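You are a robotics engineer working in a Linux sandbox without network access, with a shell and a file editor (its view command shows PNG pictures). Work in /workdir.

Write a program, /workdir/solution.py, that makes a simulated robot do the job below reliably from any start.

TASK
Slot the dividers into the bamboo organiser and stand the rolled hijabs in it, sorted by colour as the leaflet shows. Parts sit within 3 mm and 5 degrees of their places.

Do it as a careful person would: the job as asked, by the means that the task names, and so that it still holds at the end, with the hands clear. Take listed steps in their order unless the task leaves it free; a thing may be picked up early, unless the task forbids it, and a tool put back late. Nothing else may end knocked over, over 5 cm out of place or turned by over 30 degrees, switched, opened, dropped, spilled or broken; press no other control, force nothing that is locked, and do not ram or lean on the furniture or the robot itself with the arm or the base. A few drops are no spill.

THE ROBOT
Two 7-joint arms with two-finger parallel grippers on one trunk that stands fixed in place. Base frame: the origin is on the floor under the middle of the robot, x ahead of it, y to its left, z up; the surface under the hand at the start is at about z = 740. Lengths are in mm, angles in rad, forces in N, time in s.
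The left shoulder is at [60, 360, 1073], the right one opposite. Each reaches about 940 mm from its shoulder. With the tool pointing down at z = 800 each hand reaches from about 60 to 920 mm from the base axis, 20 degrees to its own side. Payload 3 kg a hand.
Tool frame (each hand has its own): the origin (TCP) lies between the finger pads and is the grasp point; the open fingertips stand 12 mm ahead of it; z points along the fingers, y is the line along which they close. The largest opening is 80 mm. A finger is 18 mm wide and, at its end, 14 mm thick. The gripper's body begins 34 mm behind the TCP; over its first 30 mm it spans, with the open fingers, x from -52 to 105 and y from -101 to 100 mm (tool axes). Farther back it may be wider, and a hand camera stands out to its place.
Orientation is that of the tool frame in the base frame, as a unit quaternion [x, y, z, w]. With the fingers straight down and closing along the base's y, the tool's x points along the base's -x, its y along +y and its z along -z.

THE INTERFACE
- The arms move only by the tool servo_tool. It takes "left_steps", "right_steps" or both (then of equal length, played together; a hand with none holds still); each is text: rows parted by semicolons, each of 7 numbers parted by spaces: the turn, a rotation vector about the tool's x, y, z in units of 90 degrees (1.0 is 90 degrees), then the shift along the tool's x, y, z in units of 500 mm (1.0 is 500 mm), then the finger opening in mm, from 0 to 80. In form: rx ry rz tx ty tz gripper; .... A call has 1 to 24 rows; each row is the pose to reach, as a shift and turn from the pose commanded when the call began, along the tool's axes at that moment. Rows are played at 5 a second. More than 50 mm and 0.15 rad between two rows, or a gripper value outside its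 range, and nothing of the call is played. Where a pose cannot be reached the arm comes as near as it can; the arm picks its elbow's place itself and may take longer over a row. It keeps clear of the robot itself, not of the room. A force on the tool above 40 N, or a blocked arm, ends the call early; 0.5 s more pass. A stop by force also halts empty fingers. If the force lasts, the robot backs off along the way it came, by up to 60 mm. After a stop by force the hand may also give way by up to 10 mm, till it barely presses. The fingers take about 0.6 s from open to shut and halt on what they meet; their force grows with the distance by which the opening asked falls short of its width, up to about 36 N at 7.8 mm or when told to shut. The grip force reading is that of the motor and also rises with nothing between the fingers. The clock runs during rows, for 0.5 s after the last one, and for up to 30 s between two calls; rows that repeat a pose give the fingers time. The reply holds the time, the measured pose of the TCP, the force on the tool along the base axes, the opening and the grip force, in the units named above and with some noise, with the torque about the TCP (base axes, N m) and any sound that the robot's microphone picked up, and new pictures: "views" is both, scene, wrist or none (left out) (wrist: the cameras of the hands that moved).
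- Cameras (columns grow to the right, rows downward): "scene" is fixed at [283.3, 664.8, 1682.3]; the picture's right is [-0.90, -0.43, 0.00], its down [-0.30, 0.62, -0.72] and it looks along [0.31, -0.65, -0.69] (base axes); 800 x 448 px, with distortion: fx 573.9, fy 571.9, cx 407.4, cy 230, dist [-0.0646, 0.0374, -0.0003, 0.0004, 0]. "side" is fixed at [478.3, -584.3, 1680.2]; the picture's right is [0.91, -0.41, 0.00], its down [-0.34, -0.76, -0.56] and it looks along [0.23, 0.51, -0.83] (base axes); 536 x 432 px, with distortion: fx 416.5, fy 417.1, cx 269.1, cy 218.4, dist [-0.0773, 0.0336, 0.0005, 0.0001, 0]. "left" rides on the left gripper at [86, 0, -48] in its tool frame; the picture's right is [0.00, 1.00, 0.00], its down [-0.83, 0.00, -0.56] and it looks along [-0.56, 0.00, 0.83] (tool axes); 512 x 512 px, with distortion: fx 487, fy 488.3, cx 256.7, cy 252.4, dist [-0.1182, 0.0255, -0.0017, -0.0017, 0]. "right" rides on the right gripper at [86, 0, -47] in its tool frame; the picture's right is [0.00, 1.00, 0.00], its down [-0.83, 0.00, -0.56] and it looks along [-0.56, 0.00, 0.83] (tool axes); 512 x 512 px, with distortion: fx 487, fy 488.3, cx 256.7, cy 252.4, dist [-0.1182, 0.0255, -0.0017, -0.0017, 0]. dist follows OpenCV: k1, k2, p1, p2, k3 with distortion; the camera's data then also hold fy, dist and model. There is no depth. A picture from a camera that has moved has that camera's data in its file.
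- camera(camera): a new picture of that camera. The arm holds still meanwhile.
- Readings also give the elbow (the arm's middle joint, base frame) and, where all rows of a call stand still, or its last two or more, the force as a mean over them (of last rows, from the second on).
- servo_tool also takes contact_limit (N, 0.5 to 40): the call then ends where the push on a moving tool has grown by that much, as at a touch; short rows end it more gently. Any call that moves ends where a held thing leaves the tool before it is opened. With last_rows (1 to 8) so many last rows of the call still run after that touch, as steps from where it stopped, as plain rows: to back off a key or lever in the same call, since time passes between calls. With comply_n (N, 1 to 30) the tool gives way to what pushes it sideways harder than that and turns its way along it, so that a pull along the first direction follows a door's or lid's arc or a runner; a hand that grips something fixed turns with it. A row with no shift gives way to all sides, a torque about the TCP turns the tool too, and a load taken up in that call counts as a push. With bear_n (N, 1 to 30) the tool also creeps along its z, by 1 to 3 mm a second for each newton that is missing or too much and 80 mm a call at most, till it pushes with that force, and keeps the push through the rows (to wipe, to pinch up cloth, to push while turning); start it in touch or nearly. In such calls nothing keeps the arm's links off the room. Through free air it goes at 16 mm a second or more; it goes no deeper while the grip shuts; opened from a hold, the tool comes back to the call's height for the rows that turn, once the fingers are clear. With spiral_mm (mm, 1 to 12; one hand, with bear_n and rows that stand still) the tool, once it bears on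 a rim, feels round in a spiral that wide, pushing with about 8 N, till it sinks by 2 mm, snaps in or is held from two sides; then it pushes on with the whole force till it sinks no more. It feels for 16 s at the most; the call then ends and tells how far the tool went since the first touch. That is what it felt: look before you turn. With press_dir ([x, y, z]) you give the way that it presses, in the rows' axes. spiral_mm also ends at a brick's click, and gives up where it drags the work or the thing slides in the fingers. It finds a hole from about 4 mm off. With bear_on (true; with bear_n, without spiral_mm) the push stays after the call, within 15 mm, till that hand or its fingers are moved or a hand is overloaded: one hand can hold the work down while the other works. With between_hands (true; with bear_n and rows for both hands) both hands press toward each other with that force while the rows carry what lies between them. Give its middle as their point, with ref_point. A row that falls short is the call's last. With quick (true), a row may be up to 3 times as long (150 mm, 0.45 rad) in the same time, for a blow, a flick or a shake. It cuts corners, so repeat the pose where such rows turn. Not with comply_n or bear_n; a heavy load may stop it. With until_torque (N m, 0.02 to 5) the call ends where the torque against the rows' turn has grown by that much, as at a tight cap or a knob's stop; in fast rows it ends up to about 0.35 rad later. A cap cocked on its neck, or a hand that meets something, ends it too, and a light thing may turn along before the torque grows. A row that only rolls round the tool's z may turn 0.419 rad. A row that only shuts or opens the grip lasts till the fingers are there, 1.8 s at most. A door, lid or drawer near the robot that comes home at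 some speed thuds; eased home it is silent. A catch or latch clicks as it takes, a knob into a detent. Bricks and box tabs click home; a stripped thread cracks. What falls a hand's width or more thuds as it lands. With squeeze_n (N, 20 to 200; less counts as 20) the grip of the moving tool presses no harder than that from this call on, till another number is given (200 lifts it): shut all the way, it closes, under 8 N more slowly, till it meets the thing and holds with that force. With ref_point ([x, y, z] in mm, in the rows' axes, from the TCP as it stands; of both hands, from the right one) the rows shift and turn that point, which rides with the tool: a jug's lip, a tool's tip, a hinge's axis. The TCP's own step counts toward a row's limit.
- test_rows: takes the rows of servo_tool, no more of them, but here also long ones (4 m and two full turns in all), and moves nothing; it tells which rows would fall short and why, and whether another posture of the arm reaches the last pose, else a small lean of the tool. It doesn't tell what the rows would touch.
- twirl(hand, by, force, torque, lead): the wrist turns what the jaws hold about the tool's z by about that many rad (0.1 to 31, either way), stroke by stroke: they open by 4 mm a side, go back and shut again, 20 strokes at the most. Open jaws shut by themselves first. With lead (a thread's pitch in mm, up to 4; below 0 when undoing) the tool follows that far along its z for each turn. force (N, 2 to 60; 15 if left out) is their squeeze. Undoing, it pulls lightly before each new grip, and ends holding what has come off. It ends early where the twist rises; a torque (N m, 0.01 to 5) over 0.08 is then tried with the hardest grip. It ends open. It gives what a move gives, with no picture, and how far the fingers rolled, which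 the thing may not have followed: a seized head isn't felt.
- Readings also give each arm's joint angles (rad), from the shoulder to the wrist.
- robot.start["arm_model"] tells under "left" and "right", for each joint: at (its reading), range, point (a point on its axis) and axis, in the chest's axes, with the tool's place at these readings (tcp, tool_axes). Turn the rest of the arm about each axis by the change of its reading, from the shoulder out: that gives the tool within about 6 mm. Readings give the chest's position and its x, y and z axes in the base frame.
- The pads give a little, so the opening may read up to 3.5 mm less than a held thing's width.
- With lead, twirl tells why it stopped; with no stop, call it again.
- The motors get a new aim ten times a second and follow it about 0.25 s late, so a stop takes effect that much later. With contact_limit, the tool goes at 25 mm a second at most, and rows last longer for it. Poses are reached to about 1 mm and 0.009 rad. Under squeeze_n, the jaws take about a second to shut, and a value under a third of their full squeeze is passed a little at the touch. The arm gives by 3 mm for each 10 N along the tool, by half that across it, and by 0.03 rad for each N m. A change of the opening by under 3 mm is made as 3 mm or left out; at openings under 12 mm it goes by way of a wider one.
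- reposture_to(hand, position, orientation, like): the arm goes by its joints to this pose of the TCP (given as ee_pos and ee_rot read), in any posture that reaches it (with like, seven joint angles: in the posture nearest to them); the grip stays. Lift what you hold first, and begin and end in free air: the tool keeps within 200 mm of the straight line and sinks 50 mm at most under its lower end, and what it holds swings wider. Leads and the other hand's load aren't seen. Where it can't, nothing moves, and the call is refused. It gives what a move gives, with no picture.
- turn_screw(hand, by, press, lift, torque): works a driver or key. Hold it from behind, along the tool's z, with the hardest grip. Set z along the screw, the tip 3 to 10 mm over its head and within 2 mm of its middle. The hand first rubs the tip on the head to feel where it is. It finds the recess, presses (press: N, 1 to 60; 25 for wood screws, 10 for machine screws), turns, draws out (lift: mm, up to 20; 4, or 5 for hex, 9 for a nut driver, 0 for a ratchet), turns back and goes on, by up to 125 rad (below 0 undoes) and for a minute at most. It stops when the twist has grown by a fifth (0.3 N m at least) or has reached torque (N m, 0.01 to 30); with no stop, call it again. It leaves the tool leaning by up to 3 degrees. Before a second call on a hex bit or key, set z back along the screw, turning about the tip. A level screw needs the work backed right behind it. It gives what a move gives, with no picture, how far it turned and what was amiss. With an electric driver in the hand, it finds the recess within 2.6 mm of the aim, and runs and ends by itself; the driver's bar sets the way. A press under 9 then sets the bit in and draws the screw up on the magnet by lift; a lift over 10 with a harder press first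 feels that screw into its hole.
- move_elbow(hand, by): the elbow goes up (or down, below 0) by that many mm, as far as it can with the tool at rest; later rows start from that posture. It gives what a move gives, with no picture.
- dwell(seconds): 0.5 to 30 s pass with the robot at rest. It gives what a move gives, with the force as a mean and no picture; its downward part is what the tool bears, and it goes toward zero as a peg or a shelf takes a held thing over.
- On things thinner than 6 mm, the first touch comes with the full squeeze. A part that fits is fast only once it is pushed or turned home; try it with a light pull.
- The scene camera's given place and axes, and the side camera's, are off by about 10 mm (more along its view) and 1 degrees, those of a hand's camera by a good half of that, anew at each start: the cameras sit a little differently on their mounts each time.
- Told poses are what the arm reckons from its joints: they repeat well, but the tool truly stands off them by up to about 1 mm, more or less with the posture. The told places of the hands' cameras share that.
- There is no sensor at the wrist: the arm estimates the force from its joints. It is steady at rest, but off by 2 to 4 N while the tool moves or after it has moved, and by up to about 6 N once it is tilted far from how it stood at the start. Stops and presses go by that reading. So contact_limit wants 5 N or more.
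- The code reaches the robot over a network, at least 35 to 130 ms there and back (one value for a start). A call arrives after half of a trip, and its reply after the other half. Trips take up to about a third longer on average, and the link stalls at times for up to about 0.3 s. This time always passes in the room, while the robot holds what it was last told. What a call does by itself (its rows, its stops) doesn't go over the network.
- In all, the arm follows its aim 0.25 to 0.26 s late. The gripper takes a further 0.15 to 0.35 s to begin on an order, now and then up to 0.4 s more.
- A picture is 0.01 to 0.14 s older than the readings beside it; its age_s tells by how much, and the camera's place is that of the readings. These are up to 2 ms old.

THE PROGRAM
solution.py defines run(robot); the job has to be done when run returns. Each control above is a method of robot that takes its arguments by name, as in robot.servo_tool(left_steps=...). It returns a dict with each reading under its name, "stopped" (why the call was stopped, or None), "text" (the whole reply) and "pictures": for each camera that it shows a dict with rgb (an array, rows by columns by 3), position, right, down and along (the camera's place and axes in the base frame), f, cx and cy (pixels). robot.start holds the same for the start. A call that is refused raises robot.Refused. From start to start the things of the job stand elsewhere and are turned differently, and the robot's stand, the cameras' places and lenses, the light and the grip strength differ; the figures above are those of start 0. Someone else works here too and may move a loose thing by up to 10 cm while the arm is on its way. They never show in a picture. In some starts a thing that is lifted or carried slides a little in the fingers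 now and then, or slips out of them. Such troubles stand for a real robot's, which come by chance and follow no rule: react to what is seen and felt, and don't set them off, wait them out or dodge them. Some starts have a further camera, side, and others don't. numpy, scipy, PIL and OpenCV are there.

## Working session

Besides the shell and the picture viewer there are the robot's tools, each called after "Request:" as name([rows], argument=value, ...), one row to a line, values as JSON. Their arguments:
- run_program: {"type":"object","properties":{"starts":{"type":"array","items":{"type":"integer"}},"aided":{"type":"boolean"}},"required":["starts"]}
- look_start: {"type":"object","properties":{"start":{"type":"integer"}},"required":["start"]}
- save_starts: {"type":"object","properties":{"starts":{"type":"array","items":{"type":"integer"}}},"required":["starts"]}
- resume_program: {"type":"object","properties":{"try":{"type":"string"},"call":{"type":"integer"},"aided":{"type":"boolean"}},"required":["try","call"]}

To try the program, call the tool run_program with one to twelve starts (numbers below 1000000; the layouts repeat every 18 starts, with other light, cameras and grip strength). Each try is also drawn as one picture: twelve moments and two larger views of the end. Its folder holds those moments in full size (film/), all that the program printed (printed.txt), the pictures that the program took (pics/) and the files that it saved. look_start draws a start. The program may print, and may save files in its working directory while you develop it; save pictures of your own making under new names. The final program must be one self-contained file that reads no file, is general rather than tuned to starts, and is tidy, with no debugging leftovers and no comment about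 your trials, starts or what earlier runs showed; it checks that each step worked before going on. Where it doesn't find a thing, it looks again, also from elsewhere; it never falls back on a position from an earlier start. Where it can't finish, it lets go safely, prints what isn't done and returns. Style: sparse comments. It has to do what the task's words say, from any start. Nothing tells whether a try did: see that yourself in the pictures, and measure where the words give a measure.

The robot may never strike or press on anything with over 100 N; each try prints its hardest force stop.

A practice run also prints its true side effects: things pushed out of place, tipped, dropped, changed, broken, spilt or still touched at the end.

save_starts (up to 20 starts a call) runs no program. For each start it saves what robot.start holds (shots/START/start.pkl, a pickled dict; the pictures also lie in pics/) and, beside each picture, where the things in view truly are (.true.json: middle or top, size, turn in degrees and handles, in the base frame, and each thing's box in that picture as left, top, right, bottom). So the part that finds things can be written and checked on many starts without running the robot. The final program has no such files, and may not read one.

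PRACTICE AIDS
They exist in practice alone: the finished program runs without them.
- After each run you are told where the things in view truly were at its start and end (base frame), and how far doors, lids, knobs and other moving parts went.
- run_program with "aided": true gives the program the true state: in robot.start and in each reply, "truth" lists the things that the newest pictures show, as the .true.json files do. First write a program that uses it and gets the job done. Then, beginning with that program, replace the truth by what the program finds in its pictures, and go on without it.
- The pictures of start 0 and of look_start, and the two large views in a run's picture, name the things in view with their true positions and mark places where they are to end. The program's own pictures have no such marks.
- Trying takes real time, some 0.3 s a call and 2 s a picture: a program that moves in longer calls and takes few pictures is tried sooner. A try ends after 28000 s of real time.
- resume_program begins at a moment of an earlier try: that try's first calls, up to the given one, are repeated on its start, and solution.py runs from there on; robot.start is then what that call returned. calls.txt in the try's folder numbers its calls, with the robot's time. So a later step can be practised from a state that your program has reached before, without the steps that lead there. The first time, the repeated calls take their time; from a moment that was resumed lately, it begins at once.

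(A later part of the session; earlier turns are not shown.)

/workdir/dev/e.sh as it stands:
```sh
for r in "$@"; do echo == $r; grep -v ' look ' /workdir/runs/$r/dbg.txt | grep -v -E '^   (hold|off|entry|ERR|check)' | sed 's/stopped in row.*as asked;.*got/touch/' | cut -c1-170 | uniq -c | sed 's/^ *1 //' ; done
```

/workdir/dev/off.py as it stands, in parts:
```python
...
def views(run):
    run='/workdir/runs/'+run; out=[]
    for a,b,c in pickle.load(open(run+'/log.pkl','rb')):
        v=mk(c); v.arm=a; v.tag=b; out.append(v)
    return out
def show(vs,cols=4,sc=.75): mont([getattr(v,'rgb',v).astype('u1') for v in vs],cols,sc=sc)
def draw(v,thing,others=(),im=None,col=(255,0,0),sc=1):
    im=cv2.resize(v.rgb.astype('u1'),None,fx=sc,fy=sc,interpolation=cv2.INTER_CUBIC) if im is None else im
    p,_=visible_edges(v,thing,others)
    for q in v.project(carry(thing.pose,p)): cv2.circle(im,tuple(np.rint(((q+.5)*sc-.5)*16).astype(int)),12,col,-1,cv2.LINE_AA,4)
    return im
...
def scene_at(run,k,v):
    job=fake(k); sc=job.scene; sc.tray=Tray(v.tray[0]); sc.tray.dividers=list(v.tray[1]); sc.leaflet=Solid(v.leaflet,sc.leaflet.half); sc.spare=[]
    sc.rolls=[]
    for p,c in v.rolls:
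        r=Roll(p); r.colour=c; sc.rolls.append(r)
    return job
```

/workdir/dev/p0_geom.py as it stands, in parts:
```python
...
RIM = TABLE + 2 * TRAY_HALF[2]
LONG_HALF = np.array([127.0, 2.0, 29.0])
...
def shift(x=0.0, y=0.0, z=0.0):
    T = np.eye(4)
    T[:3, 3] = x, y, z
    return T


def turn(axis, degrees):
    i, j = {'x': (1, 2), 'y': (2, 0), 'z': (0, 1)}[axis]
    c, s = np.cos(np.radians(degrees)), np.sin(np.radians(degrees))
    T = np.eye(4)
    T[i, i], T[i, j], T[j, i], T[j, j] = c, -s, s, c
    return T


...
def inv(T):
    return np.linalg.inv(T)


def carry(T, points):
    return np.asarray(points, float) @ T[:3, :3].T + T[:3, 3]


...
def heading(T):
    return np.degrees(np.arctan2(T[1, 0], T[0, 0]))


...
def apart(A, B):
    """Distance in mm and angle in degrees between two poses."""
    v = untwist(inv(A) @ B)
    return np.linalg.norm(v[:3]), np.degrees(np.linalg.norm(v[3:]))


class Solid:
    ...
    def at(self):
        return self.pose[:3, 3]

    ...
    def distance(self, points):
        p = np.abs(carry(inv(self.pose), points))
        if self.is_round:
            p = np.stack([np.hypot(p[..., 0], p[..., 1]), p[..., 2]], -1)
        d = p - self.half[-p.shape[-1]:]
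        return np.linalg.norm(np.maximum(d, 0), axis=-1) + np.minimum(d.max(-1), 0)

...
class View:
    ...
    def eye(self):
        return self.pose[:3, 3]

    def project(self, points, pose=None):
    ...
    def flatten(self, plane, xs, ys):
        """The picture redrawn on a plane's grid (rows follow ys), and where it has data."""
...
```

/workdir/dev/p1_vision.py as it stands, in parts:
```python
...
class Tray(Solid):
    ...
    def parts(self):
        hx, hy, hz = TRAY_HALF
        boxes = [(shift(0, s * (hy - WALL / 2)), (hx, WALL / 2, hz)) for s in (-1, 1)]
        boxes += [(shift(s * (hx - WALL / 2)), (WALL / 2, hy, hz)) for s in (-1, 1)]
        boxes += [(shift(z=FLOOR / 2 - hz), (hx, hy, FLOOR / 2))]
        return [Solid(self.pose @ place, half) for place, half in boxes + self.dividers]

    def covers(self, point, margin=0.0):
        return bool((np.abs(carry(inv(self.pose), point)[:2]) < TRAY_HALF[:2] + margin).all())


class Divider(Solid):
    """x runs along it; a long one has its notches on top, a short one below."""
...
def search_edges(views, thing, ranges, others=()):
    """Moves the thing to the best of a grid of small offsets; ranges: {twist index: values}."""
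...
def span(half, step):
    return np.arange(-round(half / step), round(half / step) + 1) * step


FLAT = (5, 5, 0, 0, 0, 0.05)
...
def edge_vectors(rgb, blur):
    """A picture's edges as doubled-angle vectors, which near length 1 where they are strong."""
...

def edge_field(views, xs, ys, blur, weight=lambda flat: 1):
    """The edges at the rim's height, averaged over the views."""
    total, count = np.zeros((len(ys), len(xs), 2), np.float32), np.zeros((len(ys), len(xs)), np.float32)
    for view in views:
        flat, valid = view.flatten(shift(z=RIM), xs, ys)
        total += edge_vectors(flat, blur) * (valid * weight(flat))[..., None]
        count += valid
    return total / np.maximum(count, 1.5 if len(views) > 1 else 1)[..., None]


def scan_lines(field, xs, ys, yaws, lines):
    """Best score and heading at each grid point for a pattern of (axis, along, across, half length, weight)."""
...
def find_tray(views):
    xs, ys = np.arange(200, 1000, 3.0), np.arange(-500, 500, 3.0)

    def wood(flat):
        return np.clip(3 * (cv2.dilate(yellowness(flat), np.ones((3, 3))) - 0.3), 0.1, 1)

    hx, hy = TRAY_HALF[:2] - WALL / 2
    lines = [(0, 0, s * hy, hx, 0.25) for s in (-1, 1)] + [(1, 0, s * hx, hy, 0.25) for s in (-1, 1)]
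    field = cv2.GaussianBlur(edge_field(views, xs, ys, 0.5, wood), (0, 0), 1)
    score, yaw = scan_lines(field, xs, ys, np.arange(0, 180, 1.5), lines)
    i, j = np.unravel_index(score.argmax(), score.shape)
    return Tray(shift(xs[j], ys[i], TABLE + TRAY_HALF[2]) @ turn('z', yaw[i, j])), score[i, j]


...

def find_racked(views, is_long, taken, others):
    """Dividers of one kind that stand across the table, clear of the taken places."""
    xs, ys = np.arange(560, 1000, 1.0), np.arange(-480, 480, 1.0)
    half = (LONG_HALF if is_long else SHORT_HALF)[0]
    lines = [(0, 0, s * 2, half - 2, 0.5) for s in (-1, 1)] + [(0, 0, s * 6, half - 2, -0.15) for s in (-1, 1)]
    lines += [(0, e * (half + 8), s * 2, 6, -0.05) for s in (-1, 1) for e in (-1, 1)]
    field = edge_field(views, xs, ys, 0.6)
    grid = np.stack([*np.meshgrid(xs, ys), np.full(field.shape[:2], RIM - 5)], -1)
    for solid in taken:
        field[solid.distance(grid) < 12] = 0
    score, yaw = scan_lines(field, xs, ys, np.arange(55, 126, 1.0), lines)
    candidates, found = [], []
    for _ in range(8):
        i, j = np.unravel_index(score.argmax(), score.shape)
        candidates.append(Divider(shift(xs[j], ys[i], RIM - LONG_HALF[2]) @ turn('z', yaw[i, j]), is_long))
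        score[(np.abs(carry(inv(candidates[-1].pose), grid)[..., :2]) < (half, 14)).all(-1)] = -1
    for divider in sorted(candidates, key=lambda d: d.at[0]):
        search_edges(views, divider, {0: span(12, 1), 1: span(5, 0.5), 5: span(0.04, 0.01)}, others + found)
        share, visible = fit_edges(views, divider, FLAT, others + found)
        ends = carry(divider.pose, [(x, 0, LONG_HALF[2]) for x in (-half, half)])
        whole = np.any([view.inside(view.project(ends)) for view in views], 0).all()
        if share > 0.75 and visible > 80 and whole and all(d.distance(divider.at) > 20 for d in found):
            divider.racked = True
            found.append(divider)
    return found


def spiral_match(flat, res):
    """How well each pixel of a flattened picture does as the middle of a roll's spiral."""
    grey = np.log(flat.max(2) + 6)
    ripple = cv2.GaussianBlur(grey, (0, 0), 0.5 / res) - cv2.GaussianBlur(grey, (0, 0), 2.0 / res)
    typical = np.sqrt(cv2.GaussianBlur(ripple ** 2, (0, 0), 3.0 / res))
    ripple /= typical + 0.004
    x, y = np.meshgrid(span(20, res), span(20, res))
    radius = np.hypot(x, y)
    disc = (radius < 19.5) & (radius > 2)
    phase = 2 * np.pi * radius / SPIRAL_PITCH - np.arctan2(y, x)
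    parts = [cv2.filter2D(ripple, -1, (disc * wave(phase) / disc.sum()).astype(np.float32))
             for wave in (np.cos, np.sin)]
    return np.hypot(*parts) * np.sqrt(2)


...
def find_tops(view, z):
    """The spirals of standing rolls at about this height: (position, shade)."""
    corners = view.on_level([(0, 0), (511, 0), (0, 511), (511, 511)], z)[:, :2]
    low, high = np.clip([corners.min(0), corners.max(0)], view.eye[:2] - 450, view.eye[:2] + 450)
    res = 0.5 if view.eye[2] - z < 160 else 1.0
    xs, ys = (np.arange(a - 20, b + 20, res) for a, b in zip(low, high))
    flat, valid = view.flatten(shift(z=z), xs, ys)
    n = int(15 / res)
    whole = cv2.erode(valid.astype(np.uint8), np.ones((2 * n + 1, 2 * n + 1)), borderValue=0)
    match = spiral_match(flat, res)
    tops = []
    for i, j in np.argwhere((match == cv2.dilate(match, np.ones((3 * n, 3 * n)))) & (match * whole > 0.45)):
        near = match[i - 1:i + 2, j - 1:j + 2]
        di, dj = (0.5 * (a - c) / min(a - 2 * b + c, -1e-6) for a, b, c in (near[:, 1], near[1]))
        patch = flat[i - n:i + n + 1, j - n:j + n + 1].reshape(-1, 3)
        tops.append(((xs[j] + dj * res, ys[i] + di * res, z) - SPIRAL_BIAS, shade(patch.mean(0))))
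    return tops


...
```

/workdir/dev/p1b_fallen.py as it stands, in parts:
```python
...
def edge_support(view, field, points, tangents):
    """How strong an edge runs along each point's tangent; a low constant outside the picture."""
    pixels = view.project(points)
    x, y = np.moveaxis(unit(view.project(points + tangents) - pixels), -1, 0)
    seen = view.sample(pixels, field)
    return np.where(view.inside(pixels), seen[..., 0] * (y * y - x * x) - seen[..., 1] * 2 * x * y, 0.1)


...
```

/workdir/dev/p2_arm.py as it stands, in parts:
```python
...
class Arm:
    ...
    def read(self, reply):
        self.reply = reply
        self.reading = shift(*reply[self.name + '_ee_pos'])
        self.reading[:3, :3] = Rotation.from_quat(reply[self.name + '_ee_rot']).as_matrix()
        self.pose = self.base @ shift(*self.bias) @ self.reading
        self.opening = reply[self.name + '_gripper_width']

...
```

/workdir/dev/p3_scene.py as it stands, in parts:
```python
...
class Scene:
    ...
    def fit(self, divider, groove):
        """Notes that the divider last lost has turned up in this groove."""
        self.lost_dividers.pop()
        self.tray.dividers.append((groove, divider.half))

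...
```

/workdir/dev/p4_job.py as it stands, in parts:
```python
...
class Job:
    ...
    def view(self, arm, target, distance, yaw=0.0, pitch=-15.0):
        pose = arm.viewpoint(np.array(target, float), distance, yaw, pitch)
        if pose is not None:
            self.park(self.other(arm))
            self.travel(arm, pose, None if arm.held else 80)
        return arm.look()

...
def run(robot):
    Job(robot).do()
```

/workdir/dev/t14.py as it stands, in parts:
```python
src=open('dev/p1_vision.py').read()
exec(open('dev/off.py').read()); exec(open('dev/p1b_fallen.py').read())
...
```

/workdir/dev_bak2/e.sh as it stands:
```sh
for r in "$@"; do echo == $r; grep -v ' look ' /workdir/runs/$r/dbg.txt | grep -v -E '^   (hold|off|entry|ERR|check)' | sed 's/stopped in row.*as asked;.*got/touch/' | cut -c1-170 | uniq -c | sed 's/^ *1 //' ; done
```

```bash
cd /workdir && python3 dev/errs.py 024; for k in 116 118 121 122 114; do sh dev/e.sh 024_start$k | grep -v "placed.* [01]\.[0-6]" | head -40; done
```

```text
024_start112 13 pred [0.16 0.06] [0.35 0.31] seen [ 0.19 -0.2 ] [0.6  0.91] true-seen [0.12 0.03] [0.43 0.33] true [0.15 0.14]
024_start113 14 pred [-0.06 -0.06] [0.4  0.42] seen [-0.54 -0.17] [0.78 0.87] true-seen [0.38 0.12] [0.34 0.55] true [-0.31  0.26]
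024_start114 13 pred [ 0.01 -0.07] [0.39 0.38] seen [-0.08 -0.38] [0.57 0.67] true-seen [0.02 0.63] [0.5  0.41] true [-0.1   0.36]
024_start115 13 pred [ 0.03 -0.24] [0.38 0.38] seen [ 0.28 -0.55] [0.69 0.76] true-seen [-0.08  0.21] [0.33 0.51] true [ 0.15 -0.23]
024_start116 13 pred [ 0.02 -0.01] [0.5  0.43] seen [ 0.41 -0.44] [0.79 0.7 ] true-seen [-0.74 -0.14] [0.32 0.33] true [-0.43 -0.55]
024_start117 16 pred [0.09 0.19] [0.3  0.37] seen [-0.44  0.07] [1.2  0.75] true-seen [-0.16  0.78] [0.37 0.54] true [-0.51  0.87]
024_start118 13 pred [ 0.19 -0.01] [0.33 0.36] seen [-0.47 -0.35] [0.51 0.59] true-seen [ 0.29 -0.16] [0.24 0.27] true [-0.22 -0.41]
024_start119 13 pred [ 0.06 -0.17] [0.4 0.5] seen [-0.39 -0.24] [0.68 1.02] true-seen [-0.15  0.03] [0.52 0.28] true [-0.55  0.06]
024_start120 12 pred [-0.05  0.07] [0.49 0.34] seen [-0.5   0.12] [0.69 0.64] true-seen [-0.1   0.16] [0.56 0.44] true [-0.64  0.38]
024_start121 13 pred [ 0.01 -0.06] [0.37 0.33] seen [ 0.14 -0.64] [0.63 0.84] true-seen [ 0.02 -0.14] [0.5  0.49] true [-0.03 -0.73]
024_start122 12 pred [ 0.04 -0.15] [0.32 0.2 ] seen [-0.1   0.47] [0.5  0.55] true-seen [ 0.58 -0.33] [0.34 0.23] true [0.41 0.1 ]
024_start123 13 pred [ 0.   -0.08] [0.43 0.36] seen [-0.36 -0.66] [0.68 0.82] true-seen [0.1  0.18] [0.35 0.36] true [-0.34 -0.19]
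seen-pred in tool frame [0.15 0.02] [0.77 0.64]
left 84 tool [ 0.53 -0.12] [0.62 0.66] tray [-0.24 -0.38] [0.68 0.67]
right 74 tool [-0.28  0.18] [0.7  0.59] tray [-0.17 -0.01] [0.7  0.65]
green 12 seen [-0.3   0.28] [0.58 0.56] true-seen [0.1  0.03] [0.51 0.43]
teal 12 seen [-0.24  0.11] [0.81 0.69] true-seen [0.14 0.23] [0.49 0.33]
blue 13 seen [-0.27  0.58] [0.75 0.66] true-seen [0.15 0.24] [0.59 0.58]
purple 13 seen [ 0.59 -0.07] [0.58 0.61] true-seen [-0.23 -0.17] [0.57 0.52]
yellow 13 seen [-0.44 -0.37] [0.74 0.51] true-seen [-0.21  0.05] [0.4 0.4]
orange 14 seen [-0.46  0.08] [0.63 0.75] true-seen [0.04 0.31] [0.4  0.52]
red 13 seen [-0.23 -0.51] [0.75 0.63] true-seen [0.06 0.18] [0.4  0.49]
pink 13 seen [-0.1  -0.24] [0.83 0.74] true-seen [0.12 0.36] [0.39 0.74]
white 12 seen [-0.57 -0.34] [0.55 0.64] true-seen [-0.07  0.15] [0.55 0.51]
tan 13 seen [-0.26 -0.63] [0.86 0.68] true-seen [ 0.08 -0.1 ] [0.63 0.28]
brown 13 seen [-0.06 -0.11] [0.77 0.81] true-seen [nan nan] [nan nan]
black 17 seen [ 0.23 -1.39] [0.87 0.62] true-seen [nan nan] [nan nan]
== 024_start116
   hover left 0.82 102 16.0 0
   seated 0.97 222 [0.  0.1 0.  0.  0.1 0.2]
   hover left 0.92 88 80.0 -12
   seated 0.94 238 [0.  0.1 0.1 0.  0.1 0.2]
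   hover right 0.91 70 0.0 0
   seated 0.9 124 [0.  0.1 0.4 0.  0.1 0.1]
   hover right 0.97 70 0.0 -6
   seated 0.98 124 [0.  0.1 0.7 0.  0.1 0.1]
  NOTE slot (False,) it wasn't found
   seated 0.0 0 [ 0.   2.  16.   0.   3.4  0. ]
   seated 0.25 107 [0.  1.3 2.7 0.  0.  0.1]
   seated 0.1 10 [ 0.   2.  15.9  0.   3.4  0. ]
   seated 0.18 72 [ 0.   1.5 12.3  0.   1.   0. ]
   seated 0.18 300 [0.  0.8 6.4 0.  0.4 0.4]
   seated 0.6 42 [ 0.1  0.9 15.3  0.   0.9  0.1]
   seated 0.24 143 [0.  0.4 9.3 0.  2.1 0. ]
  NOTE slot (False,) it wasn't found
   seated 0.0 0 [ 0.   2.  16.   0.   3.4  0. ]
   seated 0.28 109 [0.  1.3 3.3 0.  0.  0.2]
   seated 0.07 15 [ 0.3  1.4 20.4  0.   1.6  0.1]
   seated 0.24 68 [ 0.   2.2 13.8  0.   1.3  0. ]
   seated 0.2 297 [0.  1.2 6.3 0.  0.2 0. ]
   seated 0.6 48 [ 0.   1.4 15.1  0.   1.8  0.2]
   seated 0.26 156 [0.1 0.3 9.  0.  3.6 0.5]
  NOTE slot (False,) it wasn't found
   seated 0.0 0 [ 0.   2.  16.   0.   3.4  0. ]
   hover right 0.92 66 0.0 -12
   seated 0.95 118 [0.  0.5 0.3 0.  0.  0. ]
   placed blue 0.956623207301333
   placed purple 0.906712808459225
   placed orange 1.8421473398173833
  NOTE _dstand ('orange',) it doesn't stand in the middle of its cell
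   placed red 0.9920411577859537
   placed brown 0.8703853100708028
FINAL 10 2.0
== 024_start118
   hover left 0.89 108 16.0 0
   seated 0.95 224 [0.  0.  0.2 0.  0.1 0. ]
  NOTE slot (True,) it wasn't found
   seated 0.0 5 [ 0.   2.  16.   0.   3.4  0. ]
   hover left 0.63 108 -16.0 9
   seated 0.98 222 [0.  0.5 0.5 0.  0.2 0. ]
   hover right 0.92 72 0.0 0
   seated 1.0 126 [0.  0.4 0.3 0.  0.1 0.1]
   hover right 0.78 72 0.0 -9
   seated 0.94 128 [0.  0.3 0.5 0.  0.  0.3]
   hover right 0.78 68 0.0 -12
  NOTE slot (False,) it slipped out of the fingers
   seated 0.27 366 [0.  1.1 6.3 0.  0.7 0.1]
  !! call 210 right lay stopped: touch [489.6  20.2 815. ] [0.7, 0.1, 0.7] 46.9  [0.244, 0.555, 0.461, 2.105, -0.456, 0.576, 0.716]
  !! call 230 right lift_divider stopped: touch [ 820.4 -157.2  771.2] [1.2, 1.3, 2.0] 70.0  [0.033, 1.3, 0.478, 0.834, -0.517, 1.096, -1.075]
   hover left 0.52 62 -62.0 0
   seated 1.0 134 [0.  0.2 0.4 0.  0.  0.1]
  NOTE _dstand ('teal',) it slipped out of the fingers
   placed orange 0.868084871386861
   placed pink 0.7904742592755039
   placed tan 1.8215663488929739
  NOTE _dstand ('tan',) it doesn't stand in the middle of its cell
FINAL 10 1.3
== 024_start121
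   hover left 0.91 98 16.0 0
   seated 0.79 224 [0.  0.1 0.2 0.  0.4 0.2]
   hover left 0.88 98 16.0 -9
   seated 0.92 224 [0.  0.1 0.6 0.  0.2 0. ]
   hover right 0.9 70 0.0 0
   seated 1.0 124 [0.  0.6 0.1 0.  0.  0.1]
   hover right 0.91 70 0.0 0
   seated 0.99 124 [0.  0.9 0.5 0.  0.  0.2]
   hover right 0.89 70 0.0 -12
   seated 0.99 126 [0.  0.4 0.1 0.  0.  0.1]
  NOTE _dstand ('orange',) the grip missed it
   placed red 0.9595357276826132
  NOTE _dstand ('tan',) it slipped out of the fingers
  !! call 400 right set_down stopped: touch [522.1 -52.5 820.3] [1.3, 0.1, 0.2] 46.8  [0.888, 0.461, -0.286, 2.192, 0.251, 0.515, -0.379]
   placed black 1.7153560307442024
  NOTE _dstand ('black',) it doesn't stand in the middle of its cell
FINAL 10 1.9
== 024_start122
   hover right 0.79 96 -80.0 -6
   seated 0.94 238 [0.  0.7 0.5 0.  0.2 0. ]
   hover right 0.73 128 -80.0 -12
   seated 0.99 238 [0.  0.1 0.5 0.  0.1 0.2]
   hover right 0.91 70 0.0 0
   seated 0.98 126 [0.  0.  0.4 0.  0.3 0.3]
   hover right 0.71 70 0.0 0
   seated 0.97 126 [0.  0.1 0.2 0.  0.3 0.2]
   hover right 0.83 70 0.0 -9
   seated 0.93 126 [0.  0.  0.1 0.  0.  0. ]
      2   NOTE _dstand ('green',) it has been moved
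   placed green 0.8007618575967805
   placed red 0.7339943962753637
   placed white 0.7260783322386093
   placed black 0.8404113545682115
FINAL 10 1.4
== 024_start114
   hover left 0.93 104 16.0 0
   seated 0.92 224 [0.  0.1 0.3 0.  0.2 0.2]
   hover left 0.87 143 16.0 -12
   seated 0.9 224 [0.  0.1 0.2 0.  0.2 0.1]
   hover right 1.0 70 0.0 3
   seated 1.0 124 [0.  0.5 0.1 0.  0.1 0. ]
   hover right 0.87 70 0.0 3
   seated 0.99 128 [0.  0.2 0.2 0.  0.1 0.1]
   hover right 0.78 46 62.0 -12
   seated 1.0 104 [0.  0.3 0.3 0.  0.2 0.1]
   placed green 0.7328668688994223
  NOTE _dstand ('teal',) it has been moved
  NOTE _dstand ('purple',) it isn't seen standing in its cell
   placed purple 0.8153131515426331
   placed orange 0.965081562276549
   placed brown 0.7021817348376559
FINAL 10 1.4/workdir/dev/errs.py:19: RuntimeWarning: Mean of empty slice
  k=np.array([r[1]==c for r in R]); print(c,k.sum(),'seen',A[k,2:4].mean(0),A[k,2:4].std(0),'true-seen',np.nanmean(A[k,4:6]-A[k,2:4],0),np.nanstd(A[k,4:6]-A[k,2:4],0))
numpy/lib/_nanfunctions_impl.py:2015: RuntimeWarning: Degrees of freedom <= 0 for slice.
  var = nanvar(a, axis=axis, dtype=dtype, out=out, ddof=ddof,
```

```bash
cd /workdir && grep -n -B8 -A8 "wasn't found" runs/024_start116/dbg.txt | cut -c1-70 | head -24;  grep -n -B8 -A8 "wasn't found" runs/024_start118/dbg.txt | cut -c1-70 | head -20; grep -n -B7 -A3 "hover right 0.92 66" runs/024_start116/dbg.txt | cut -c1-70
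```

```text
78-   seated 0.98 124 [0.  0.1 0.7 0.  0.1 0.1]
79-  #54 look right call 145 view [ 0.5  0.8 -0.2  1.1  0.1  1.2  0.3]
80-  #55 look right call 147 view [ 0.6  0.4 -0.2  1.7  0.1  1.   0.3]
81-  #56 look right call 149 view [ 0.5  0.8 -0.2  1.1  0.2  1.2  0.3]
82-  #57 look left call 152 view [ 0.5  0.5  0.   1.5 -0.   1.1  0.5]
83-  #58 look right call 155 view [ 0.4  0.3 -0.3  1.9  0.1  0.9  0.1]
84-  #59 look left call 158 view [ 0.4  0.4 -0.1  1.8  0.   1.   0.3]
85-  #60 look left call 160 view [ 0.2  0.3 -0.1  1.9  0.   0.9  0.1]
86:  NOTE slot (False,) it wasn't found
87-  #61 look left call 164 view [0.4 0.4 0.1 1.5 0.2 1.6 0.5]
88-  #62 look right call 167 view [ 0.5  0.8 -0.2  1.   0.1  1.4  0.9]
89-  #63 look right call 169 view [ 0.4  0.7 -0.1  1.1  0.1  1.4  0.3]
90-  #64 look right call 171 view [ 0.4  0.4 -0.1  1.6  0.1  1.   0. ]
91-  #65 look right call 173 view [ 0.2  0.7 -0.   1.1  0.   1.3 -0.8]
92-  #66 look right call 175 view [ 0.2  0.7 -0.   1.1  0.   1.4 -0.9]
93-   seated 0.0 0 [ 0.   2.  16.   0.   3.4  0. ]
94-  #67 look right call 177 view [ 0.8  0.6 -0.2  1.3  0.1  1.3  1.6]
--
122-  #91 look right call 230 view [ 0.1 -0.4 -0.2  2.6 -0.1  0.9 -2.6
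123-   seated 0.6 42 [ 0.1  0.9 15.3  0.   0.9  0.1]
124-  #92 look left call 234 view [ 0.5 -0.6  0.2  2.7  0.2  1.1  1.6]
125-  #93 look left call 236 view [ 0.6 -0.3 -0.3  2.3  0.1  1.6  0.3]
126-  #94 look left call 238 view [ 0.6 -1.  -0.1  2.9 -0.   1.3  0.5]
127-  #95 look left call 241 view [ 0.1 -0.8 -0.2  2.8 -0.1  1.1 -1.4]
32-  #26 look right call 65 spot [ 0.3 -0.1  0.2  2.3  0.1  0.6 -0.3]
33-   seated 0.95 224 [0.  0.  0.2 0.  0.1 0. ]
34-  #27 look left call 68 view [ 0.3  0.7  0.   1.3 -0.   1.2  0.3]
35-  #28 look left call 70 view [ 0.2  0.7  0.   1.3 -0.   1.2  0.3]
36-  #29 look left call 72 view [ 0.4  0.9  0.1  0.9 -0.1  1.3  0.4]
37-  #30 look left call 74 view [ 0.1  0.6  0.   1.4 -0.   1.1  0.1]
38-  #31 look right call 77 view [ 0.3  0.8  0.1  1.1 -0.1  1.2  0.4]
39-  #32 look right call 79 view [ 0.1  0.6  0.1  1.4 -0.   1.1  0.2]
40:  NOTE slot (True,) it wasn't found
41-  #33 look left call 83 view [0.3 0.7 0.2 1.  0.1 1.7 0.7]
42-  #34 look left call 85 view [ 0.4  0.8  0.   0.9 -0.   1.4  1.2]
43-  #35 look left call 87 view [ 0.2  0.6  0.1  1.2 -0.1  1.4  0.3]
44-  #36 look left call 89 view [ 0.1  0.4  0.2  1.7 -0.1  1.   0.1]
45-  #37 look left call 91 view [-0.   0.7  0.2  1.  -0.2  1.4 -1. ]
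46-  #38 look left call 93 view [ 0.1  0.8  0.2  0.9 -0.2  1.5 -0.8]
47-   seated 0.0 5 [ 0.   2.  16.   0.   3.4  0. ]
48-  #39 look left call 95 view [0.3 0.7 0.1 1.  0.2 1.7 0.7]
179-  #137 look right call 341 view [-0.   0.7  0.4  1.1 -0.2  1.3 -0.
180-  #138 look right call 343 view [-0.   0.7  0.4  1.  -0.3  1.4 -0.
181-   seated 0.0 0 [ 0.   2.  16.   0.   3.4  0. ]
182-  #139 look right call 345 view [ 0.1  0.4  0.3  1.7 -0.2  1.   0.
183-  #140 look right call 347 view [ 0.2  0.8  0.3  1.1 -0.2  1.2  0.
184-  #141 look right call 349 view [0.3 0.6 0.4 1.4 0.1 1.6 0.7]
185-  #142 look right call 352 pinch [ 0.1  1.2  0.5  0.8 -0.4  0.9 -1
186:   hover right 0.92 66 0.0 -12
187-  #143 look right call 359 spot [-0.   0.4  0.7  2.2 -0.3  0.6 -0.
188-  #144 look left call 360 spot [ 0.6 -0.6 -0.1  2.8  0.   0.6 -0.2
189-   hold 0.94 104
```

```bash
cd /workdir && cat > dev/t25.py <<'E'
exec(open('dev/off.py').read())
_fe=fit_edges
def fit_edges(*a,**k):
    p0=a[1].pose; r=_fe(*a,**k)
    if r[0]>0.5: print('  fit',a[1].at,round(heading(a[1].pose),1),round(r[0],2),r[1])
    return r
ims=[]
for k,idx,is_long in ((116,(54,55,56),False),(118,(27,28,29),True)):
    V=views('024_start%d'%k)
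    for i in idx:
        v=V[i]; job=scene_at('',k%18,v); sc=job.scene
        tr=[t for t in v.truth if 'divider' in t['name'] and ('long' in t['name'])==is_long and not sc.tray.covers(t['centre'])]
        print(k,i,[(t['centre'],t['yaw']) for t in tr]); f=find_racked([v],is_long,[sc.tray],sc.tray.parts()+sc.rolls); print([d.at for d in f])
        ims.append(v)
show(ims,3,.9)
E
python3 dev/t25.py
```

```text
116 54 [([861.0, -110.0, 775.0], -90.0)]
  fit [860.77 -44.36 775.  ] 92.8 0.56 148
  fit [ 987.98 -110.79  775.  ] 90.6 0.64 162
  fit [ 989.67 -192.1   775.  ] 91.8 0.56 140
[]
116 55 [([861.0, -110.0, 775.0], -90.0)]
  fit [832.16  70.05 775.  ] 88.9 0.53 79
  fit [859.06 -15.01 775.  ] 90.6 0.52 131
  fit [ 859.74 -109.28  775.  ] 90.2 0.98 162
[array([ 859.74, -109.28,  775.  ])]
116 56 [([861.0, -110.0, 775.0], -90.0)]
  fit [ 988.35 -110.99  775.  ] 90.4 0.65 162
  fit [ 990.08 -192.38  775.  ] 91.6 0.55 139
[]
118 27 [([852.0, 140.0, 775.0], -93.0)]
  fit [853.74  11.63 775.  ] 90.3 0.65 122
  fit [852.67 141.15 775.  ] 87.9 0.62 203
  fit [858.02 270.22 775.  ] 86.7 0.68 124
  fit [862.97  17.89 775.  ] 97.3 0.51 129
[]
118 28 [([852.0, 140.0, 775.0], -93.0)]
  fit [850.59 141.53 775.  ] 86.7 0.96 186
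  fit [853.72  10.8  775.  ] 89.6 0.6 92
  fit [857.8  269.21 775.  ] 86.9 0.57 152
[]
118 29 [([852.0, 140.0, 775.0], -93.0)]
  fit [824.47  19.98 775.  ] 93.8 0.5 201
  fit [ 829.48 -126.88  775.  ] 86.9 0.88 89
  fit [842.26  12.25 775.  ] 86.3 0.68 194
  fit [853.77 122.21 775.  ] 90.5 0.54 158
  fit [859.35  -2.65 775.  ] 92.8 0.54 188
[]
```

View /workdir/pics/a.png

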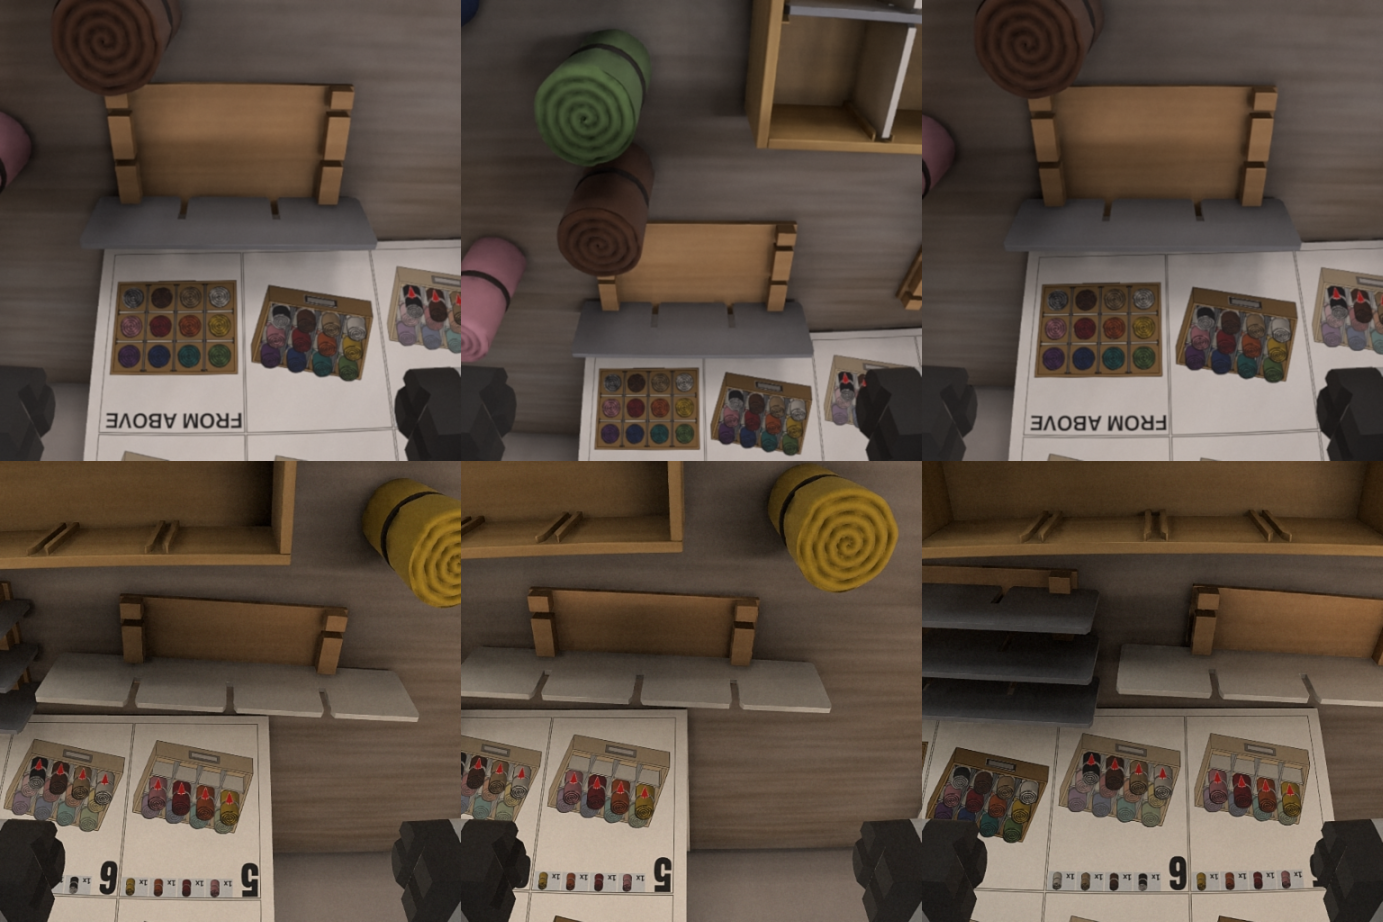

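```bash
cd /workdir && python3 - <<'E'
p='dev/p1_vision.py'; s=open(p).read()
s=s.replace('''def edge_field(views, xs, ys, blur, weight=lambda flat: 1):
    """The edges at the rim's height, averaged over the views."""''','''def edge_field(views, xs, ys, z, blur, weight=lambda flat: 1):
    """The edges as if they lay at this height, averaged over the views."""''')
s=s.replace("flat, valid = view.flatten(shift(z=RIM), xs, ys)","flat, valid = view.flatten(shift(z=z), xs, ys)")
s=s.replace("edge_field(views, xs, ys, 0.5, wood)","edge_field(views, xs, ys, RIM, 0.5, wood)")
s=s.replace("    field = edge_field(views, xs, ys, 0.6)\n","    field = edge_field(views, xs, ys, RIM, 0.6) + 0.7 * edge_field(views, xs, ys, RIM - 2 * LONG_HALF[2], 0.6)\n")
open(p,'w').write(s)
E
cat > dev/t26.py <<'E'
exec(open('dev/off.py').read())
src=open('dev_bak2/p1_vision.py').read(); i=src.index('def find_racked'); j=src.index('def spiral_match')
new=find_racked
exec(src[i:j].replace('ys, 0.6','ys, RIM, 0.6')); old=find_racked
from multiprocessing import Pool
def one(run):
    k=int(run.split('start')[1]); V=views(run); out=[]
    for i,v in enumerate(V):
        if v.tag=='view' and v.leaflet is not None and len(v.tray[1])<5 and v.held is None:
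            job=scene_at('',k%18,v); sc=job.scene
            is_long=len(sc.tray.dividers)<2
            tr=sorted([t for t in v.truth if 'divider' in t['name'] and not sc.tray.covers(t['centre']) and ('long' in t['name'])==is_long and t['centre'][2]==775],key=lambda t:t['centre'][0])
            if not tr or np.linalg.norm(v.project(np.array(tr[0]['centre']))-256)>45 or abs(np.linalg.norm(v.eye-tr[0]['centre'])-300)>25: continue
            r=[]
            for f in ((old,new) if len(sys.argv)>1 else (new,)):
                F=f([v],is_long,[sc.tray],sc.tray.parts()+sc.rolls)
                e=[min([np.linalg.norm(d.at-t['centre']) for t in tr],default=99) for d in F]
                r.append((sum(x<4 for x in e),sum(x>=4 for x in e),len(tr)))
            out.append((run,i,r))
    return out
runs=[p.split('/')[1] for p in sorted(glob.glob('runs/02[34]_*'))]
R=sum(Pool(2).map(one,runs),[])
print(len(R))
for r in R:
    if any(x[0]<x[2] or x[1] for x in r[2]): print(r)
E
time python3 dev/t26.py both
```

```text
110
('023_start100', 18, [(np.int64(2), np.int64(0), 2), (np.int64(1), np.int64(0), 2)])
('023_start103', 18, [(np.int64(2), np.int64(0), 2), (np.int64(1), np.int64(0), 2)])
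('023_start104', 18, [(np.int64(2), np.int64(0), 2), (np.int64(1), np.int64(0), 2)])
('023_start105', 19, [(np.int64(2), np.int64(0), 2), (np.int64(1), np.int64(0), 2)])
('023_start105', 55, [(0, 0, 1), (0, 0, 1)])
('023_start108', 18, [(np.int64(2), np.int64(0), 2), (np.int64(1), np.int64(0), 2)])
('023_start108', 27, [(0, 0, 1), (0, 0, 1)])
('023_start109', 29, [(0, 0, 1), (np.int64(1), np.int64(0), 1)])
('023_start109', 30, [(0, 0, 1), (0, 0, 1)])
('023_start110', 18, [(np.int64(2), np.int64(0), 2), (np.int64(1), np.int64(0), 2)])
('024_start112', 18, [(np.int64(2), np.int64(0), 2), (np.int64(1), np.int64(0), 2)])
('024_start113', 18, [(np.int64(2), np.int64(0), 2), (np.int64(1), np.int64(0), 2)])
('024_start114', 45, [(np.int64(2), np.int64(0), 2), (np.int64(1), np.int64(1), 2)])
('024_start116', 18, [(np.int64(2), np.int64(0), 2), (np.int64(1), np.int64(0), 2)])
('024_start116', 45, [(np.int64(2), np.int64(0), 2), (np.int64(1), np.int64(0), 2)])
('024_start116', 54, [(0, 0, 1), (np.int64(1), np.int64(0), 1)])
('024_start116', 56, [(0, 0, 1), (np.int64(1), np.int64(0), 1)])
('024_start117', 18, [(np.int64(2), np.int64(0), 2), (np.int64(1), np.int64(0), 2)])
('024_start117', 27, [(0, 0, 1), (np.int64(1), np.int64(0), 1)])
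('024_start117', 48, [(np.int64(2), np.int64(0), 3), (np.int64(3), np.int64(0), 3)])
('024_start117', 57, [(np.int64(1), np.int64(0), 2), (np.int64(1), np.int64(0), 2)])
('024_start118', 27, [(0, 0, 1), (0, 0, 1)])
('024_start118', 57, [(np.int64(2), np.int64(0), 2), (np.int64(1), np.int64(0), 2)])
('024_start118', 66, [(0, 0, 1), (0, 0, 1)])
('024_start119', 18, [(np.int64(2), np.int64(0), 2), (np.int64(1), np.int64(0), 2)])
real	3m26.265s
user	6m35.524s
sys	0m7.573s
```

```bash
cd /workdir && cp dev_bak2/p1_vision.py /tmp/p1_old.py && python3 - <<'E'
p='dev/p1_vision.py'; s=open(p).read()
s=s.replace('''def edge_field(views, xs, ys, z, blur, weight=lambda flat: 1):
    """The edges as if they lay at this height, averaged over the views."""''','''def edge_field(views, xs, ys, blur, weight=lambda flat: 1):
    """The edges at the rim's height, averaged over the views."""''')
s=s.replace("flat, valid = view.flatten(shift(z=z), xs, ys)\n        total","flat, valid = view.flatten(shift(z=RIM), xs, ys)\n        total")
s=s.replace("edge_field(views, xs, ys, RIM, 0.5, wood)","edge_field(views, xs, ys, 0.5, wood)")
i=s.index('def find_racked'); j=s.index('def spiral_match')
s=s[:i]+'''def guess_racked(views, is_long, taken):
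    """Likely poses of dividers that stand across the table, by their top edges and then their whole outlines."""
    xs, ys = np.arange(560, 1000, 1.0), np.arange(-480, 480, 1.0)
    model = Divider(np.eye(4), is_long)
    half = model.half[0]
    field = edge_field(views, xs, ys, 0.6)
    grid = np.stack([*np.meshgrid(xs, ys), np.full(field.shape[:2], RIM - 5)], -1)
    for solid in taken:
        field[solid.distance(grid) < 12] = 0
    lines = [(0, 0, s * 2, half - 2, 0.5) for s in (-1, 1)] + [(0, 0, s * 6, half - 2, -0.15) for s in (-1, 1)]
    lines += [(0, e * (half + 8), s * 2, 6, -0.05) for s in (-1, 1) for e in (-1, 1)]
    score, yaw = scan_lines(field, xs, ys, np.arange(55, 126, 1.0), lines)
    peaks = np.argwhere(score == ndimage.maximum_filter(score, (31, 3)))
    fields = [cv2.GaussianBlur(edge_vectors(view.rgb, 0.8), (0, 0), 1) for view in views]
    guesses = []
    for i, j in sorted(peaks, key=lambda peak: -score[tuple(peak)])[:120]:
        pose = shift(xs[j], ys[i], RIM - model.half[2]) @ turn('z', yaw[i, j])
        slides, support = span(30, 1), 0
        for view, edges in zip(views, fields):
            points, tangents = model.edges(carry(inv(pose), view.eye))
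            points = carry(pose, points + slides[:, None, None] * (1, 0, 0))
            support += edge_support(view, edges, points, tangents @ pose[:3, :3].T).mean(1)
        guesses.append((support.max(), pose @ shift(slides[support.argmax()])))
    return sorted(guesses, key=lambda guess: -guess[0])


def find_racked(views, is_long, taken, others):
    """Dividers of one kind that stand across the table, clear of the taken places, the nearest first."""
    candidates, found = [], []
    for _, pose in guess_racked(views, is_long, taken):
        if len(candidates) < 10 and all(d.distance(pose[:3, 3]) > 2 or apart(d.pose, pose)[0] > 20 for d in candidates):
            candidates.append(Divider(pose, is_long))
    for divider in sorted(candidates, key=lambda d: d.at[0]):
        search_edges(views, divider, {0: span(8, 1), 1: span(3, 0.5), 5: span(0.02, 0.01)}, others + found)
        share, visible = fit_edges(views, divider, FLAT, others + found)
        if share > 0.75 and visible > 80 and all(d.distance(divider.at) > 20 for d in found):
            divider.racked = True
            found.append(divider)
    return found


'''+s[j:]
open(p,'w').write(s)
E
cat > dev/t27.py <<'E'
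exec(open('dev/off.py').read())
from multiprocessing import Pool
def one(run):
    k=int(run.split('start')[1]); V=views(run); out=[]
    for i,v in enumerate(V):
        if v.tag=='view' and v.leaflet is not None and len(v.tray[1])<5 and v.held is None:
            job=scene_at('',k%18,v); sc=job.scene
            is_long=len(sc.tray.dividers)<2
            tr=sorted([t for t in v.truth if 'divider' in t['name'] and not sc.tray.covers(t['centre']) and ('long' in t['name'])==is_long and t['centre'][2]==775],key=lambda t:t['centre'][0])
            if not tr or np.linalg.norm(v.project(np.array(tr[0]['centre']))-256)>45 or abs(np.linalg.norm(v.eye-tr[0]['centre'])-300)>25: continue
            other=[Divider(shift(*t['centre'])@turn('z',t['yaw']),'long' in t['name']) for t in v.truth if 'divider' in t['name'] and ('long' in t['name'])!=is_long]
            t0=time.time()
            F=find_racked([v],is_long,[sc.tray,sc.leaflet]+other,sc.tray.parts()+sc.rolls)
            e=[min([np.linalg.norm(d.at-t['centre']) for t in tr],default=99) for d in F]
            out.append((run,i,int(sum(x<4 for x in e)),int(sum(x>=4 for x in e)),len(tr),np.array(e),round(time.time()-t0,1)))
    return out
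runs=[p.split('/')[1] for p in sorted(glob.glob('runs/02[34]_*'))]
R=sum(Pool(2).map(one,runs),[])
print(len(R))
for r in R:
    if r[2]<r[4] or r[3]: print(*r)
E
time python3 dev/t27.py
```

```text
110
023_start100 18 1 2 2 [127.64  65.81   1.39] 2.8
023_start100 27 0 1 1 [63.63] 2.6
023_start103 18 1 1 2 [ 1.9  64.98] 2.5
023_start104 18 1 1 2 [65.53  2.17] 1.9
023_start104 27 0 1 1 [64.93] 1.8
023_start105 19 0 2 2 [63.92 64.71] 2.0
023_start106 18 0 2 2 [64.15 63.68] 2.0
023_start106 27 0 1 1 [63.56] 1.8
023_start107 18 0 2 2 [63.77 64.25] 1.8
023_start107 27 0 1 1 [64.45] 1.8
023_start108 18 0 2 2 [65.55 65.99] 2.1
023_start108 27 0 0 1 [] 2.0
023_start109 18 0 2 2 [64.   63.04] 1.9
023_start109 30 0 1 1 [63.12] 1.9
023_start110 18 1 1 2 [64.51  0.67] 1.8
023_start110 27 0 1 1 [64.34] 1.8
023_start111 18 0 2 2 [65.14 64.8 ] 1.7
023_start111 45 1 1 2 [0.53 4.19] 1.9
024_start112 18 1 1 2 [64.4   1.16] 1.9
024_start112 27 0 1 1 [64.13] 1.9
024_start112 45 1 1 2 [1.12 5.46] 2.0
024_start113 18 1 1 2 [65.09  1.47] 1.8
024_start113 27 0 1 1 [66.14] 1.8
024_start114 18 1 2 2 [128.98  64.71   0.9 ] 1.9
024_start115 18 1 2 2 [127.72  64.6    0.62] 1.9
024_start115 27 0 1 1 [63.28] 1.9
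024_start116 27 0 1 1 [64.13] 1.9
024_start116 45 1 1 2 [1.12 5.79] 1.7
024_start117 18 1 1 2 [64.03  1.84] 1.9
024_start117 27 0 1 1 [64.61] 1.7
024_start117 48 2 0 3 [0.45 0.39] 1.7
024_start117 57 1 1 2 [ 0.55 13.47] 2.0
024_start118 18 0 2 2 [62.95 62.86] 1.8
024_start118 27 0 1 1 [63.02] 1.8
024_start121 18 0 2 2 [64.22 64.92] 2.6
024_start121 27 0 1 1 [64.68] 2.6
024_start121 47 1 1 2 [0.67 5.64] 2.5
024_start122 18 1 1 2 [64.95  1.12] 2.4
024_start122 27 0 1 1 [65.44] 2.4
024_start123 19 1 1 2 [62.36  0.96] 2.3
real	2m6.768s
user	3m49.733s
sys	0m6.793s
```

```bash
cd /workdir && python3 - <<'E'
p='dev/p1_vision.py'; s=open(p).read()
i=s.index('def find_racked'); j=s.index('def spiral_match')
s=s[:i]+'''def find_racked(views, is_long, taken, others):
    """Dividers of one kind that stand across the table, clear of the taken places, the nearest first."""
    guesses, found = guess_racked(views, is_long, taken), []
    for _ in range(3):
        fits = []
        for pose in [p for _, p in guesses if all(d.distance(p[:3, 3]) > 20 for d in found)][:8]:
            divider = Divider(pose, is_long)
            search_edges(views, divider, {0: span(8, 1), 1: span(3, 0.5), 5: span(0.02, 0.01)}, others + found)
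            share, visible = fit_edges(views, divider, FLAT, others + found)
            if share > 0.75 and visible > 80:
                fits.append((share * visible ** 0.5, divider))
        if not fits:
            break
        found.append(max(fits, key=lambda fit: fit[0])[1])
        found[-1].racked = True
    return sorted(found, key=lambda divider: divider.at[0])


'''+s[j:]
open(p,'w').write(s)
E
time python3 dev/t27.py
```

```text
110
023_start108 27 0 0 1 [] 2.1
024_start117 57 1 1 2 [ 0.55 13.47] 2.1
real	2m20.159s
user	4m22.766s
sys	0m5.531s
```

```bash
cd /workdir && cat > dev/t25.py <<'E'
exec(open('dev/off.py').read())
_fe=fit_edges
def fit_edges(*a,**k):
    p0=a[1].pose; r=_fe(*a,**k)
    if r[0]>0.6: print('  fit',a[1].at,round(heading(a[1].pose),1),round(r[0],2),r[1])
    return r
ims=[]
for run,i,is_long in (('023_start108',27,True),('024_start117',57,False)):
    V=views(run); k=int(run[-3:])
    v=V[i]; job=scene_at('',k%18,v); sc=job.scene
    tr=[t for t in v.truth if 'divider' in t['name'] and ('long' in t['name'])==is_long and not sc.tray.covers(t['centre'])]
    print(k,i,[(t['centre'],t['yaw']) for t in tr]); f=find_racked([v],is_long,[sc.tray,sc.leaflet],sc.tray.parts()+sc.rolls); print([d.at for d in f])
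    im=None
    for d in f: im=draw(v,d,[e for e in f if e is not d],im,sc=1.4)
    ims.append(im if im is not None else cv2.resize(v.rgb.astype('u1'),None,fx=1.4,fy=1.4))
show(ims,2,1)
E
python3 dev/t25.py; grep -n "look" runs/023_start108/dbg.txt | sed -n 27,34p | cut -c1-50
```

```text
108 27 [([856.0, 52.0, 775.0], -91.0)]
  fit [859.22  51.09 775.  ] 88.9 0.66 203
  fit [858.15 -13.11 775.  ] 89.0 0.61 168
  fit [859.73  51.14 775.  ] 89.5 0.62 203
  fit [866.04 180.71 775.  ] 88.5 0.71 119
[]
117 57 [([827.0, -110.0, 775.0], -90.0), ([862.0, -110.0, 775.0], -90.0)]
  fit [ 826.59 -109.62  775.  ] 89.9 0.96 162
  fit [748.56 -61.01 775.  ] 91.3 0.76 25
  fit [748.56 -61.01 775.  ] 91.3 0.76 25
  fit [ 849.75 -115.61  775.  ] 90.6 0.76 83
  fit [748.56 -61.01 775.  ] 91.3 0.76 25
[array([ 826.59, -109.62,  775.  ]), array([ 849.75, -115.61,  775.  ])]
32:  #26 look right call 68 spot [ 0.3 -0.5  0.   
34:  #27 look left call 71 view [ 0.5  0.9 -0.1  1
35:  #28 look left call 73 view [ 0.5  0.8 -0.1  1
36:  #29 look left call 75 fetch_roll [ 0.3  0.8  
38:  #30 look right call 86 view [ 0.2 -0.1  0.7  
39:  #31 look right call 88 view [0.1 0.2 0.5 1.8 
40:  #32 look right call 90 view [ 0.3 -0.6  0.5  
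41:  #33 look right call 92 view [ 0.3 -0.3  0.1  
```

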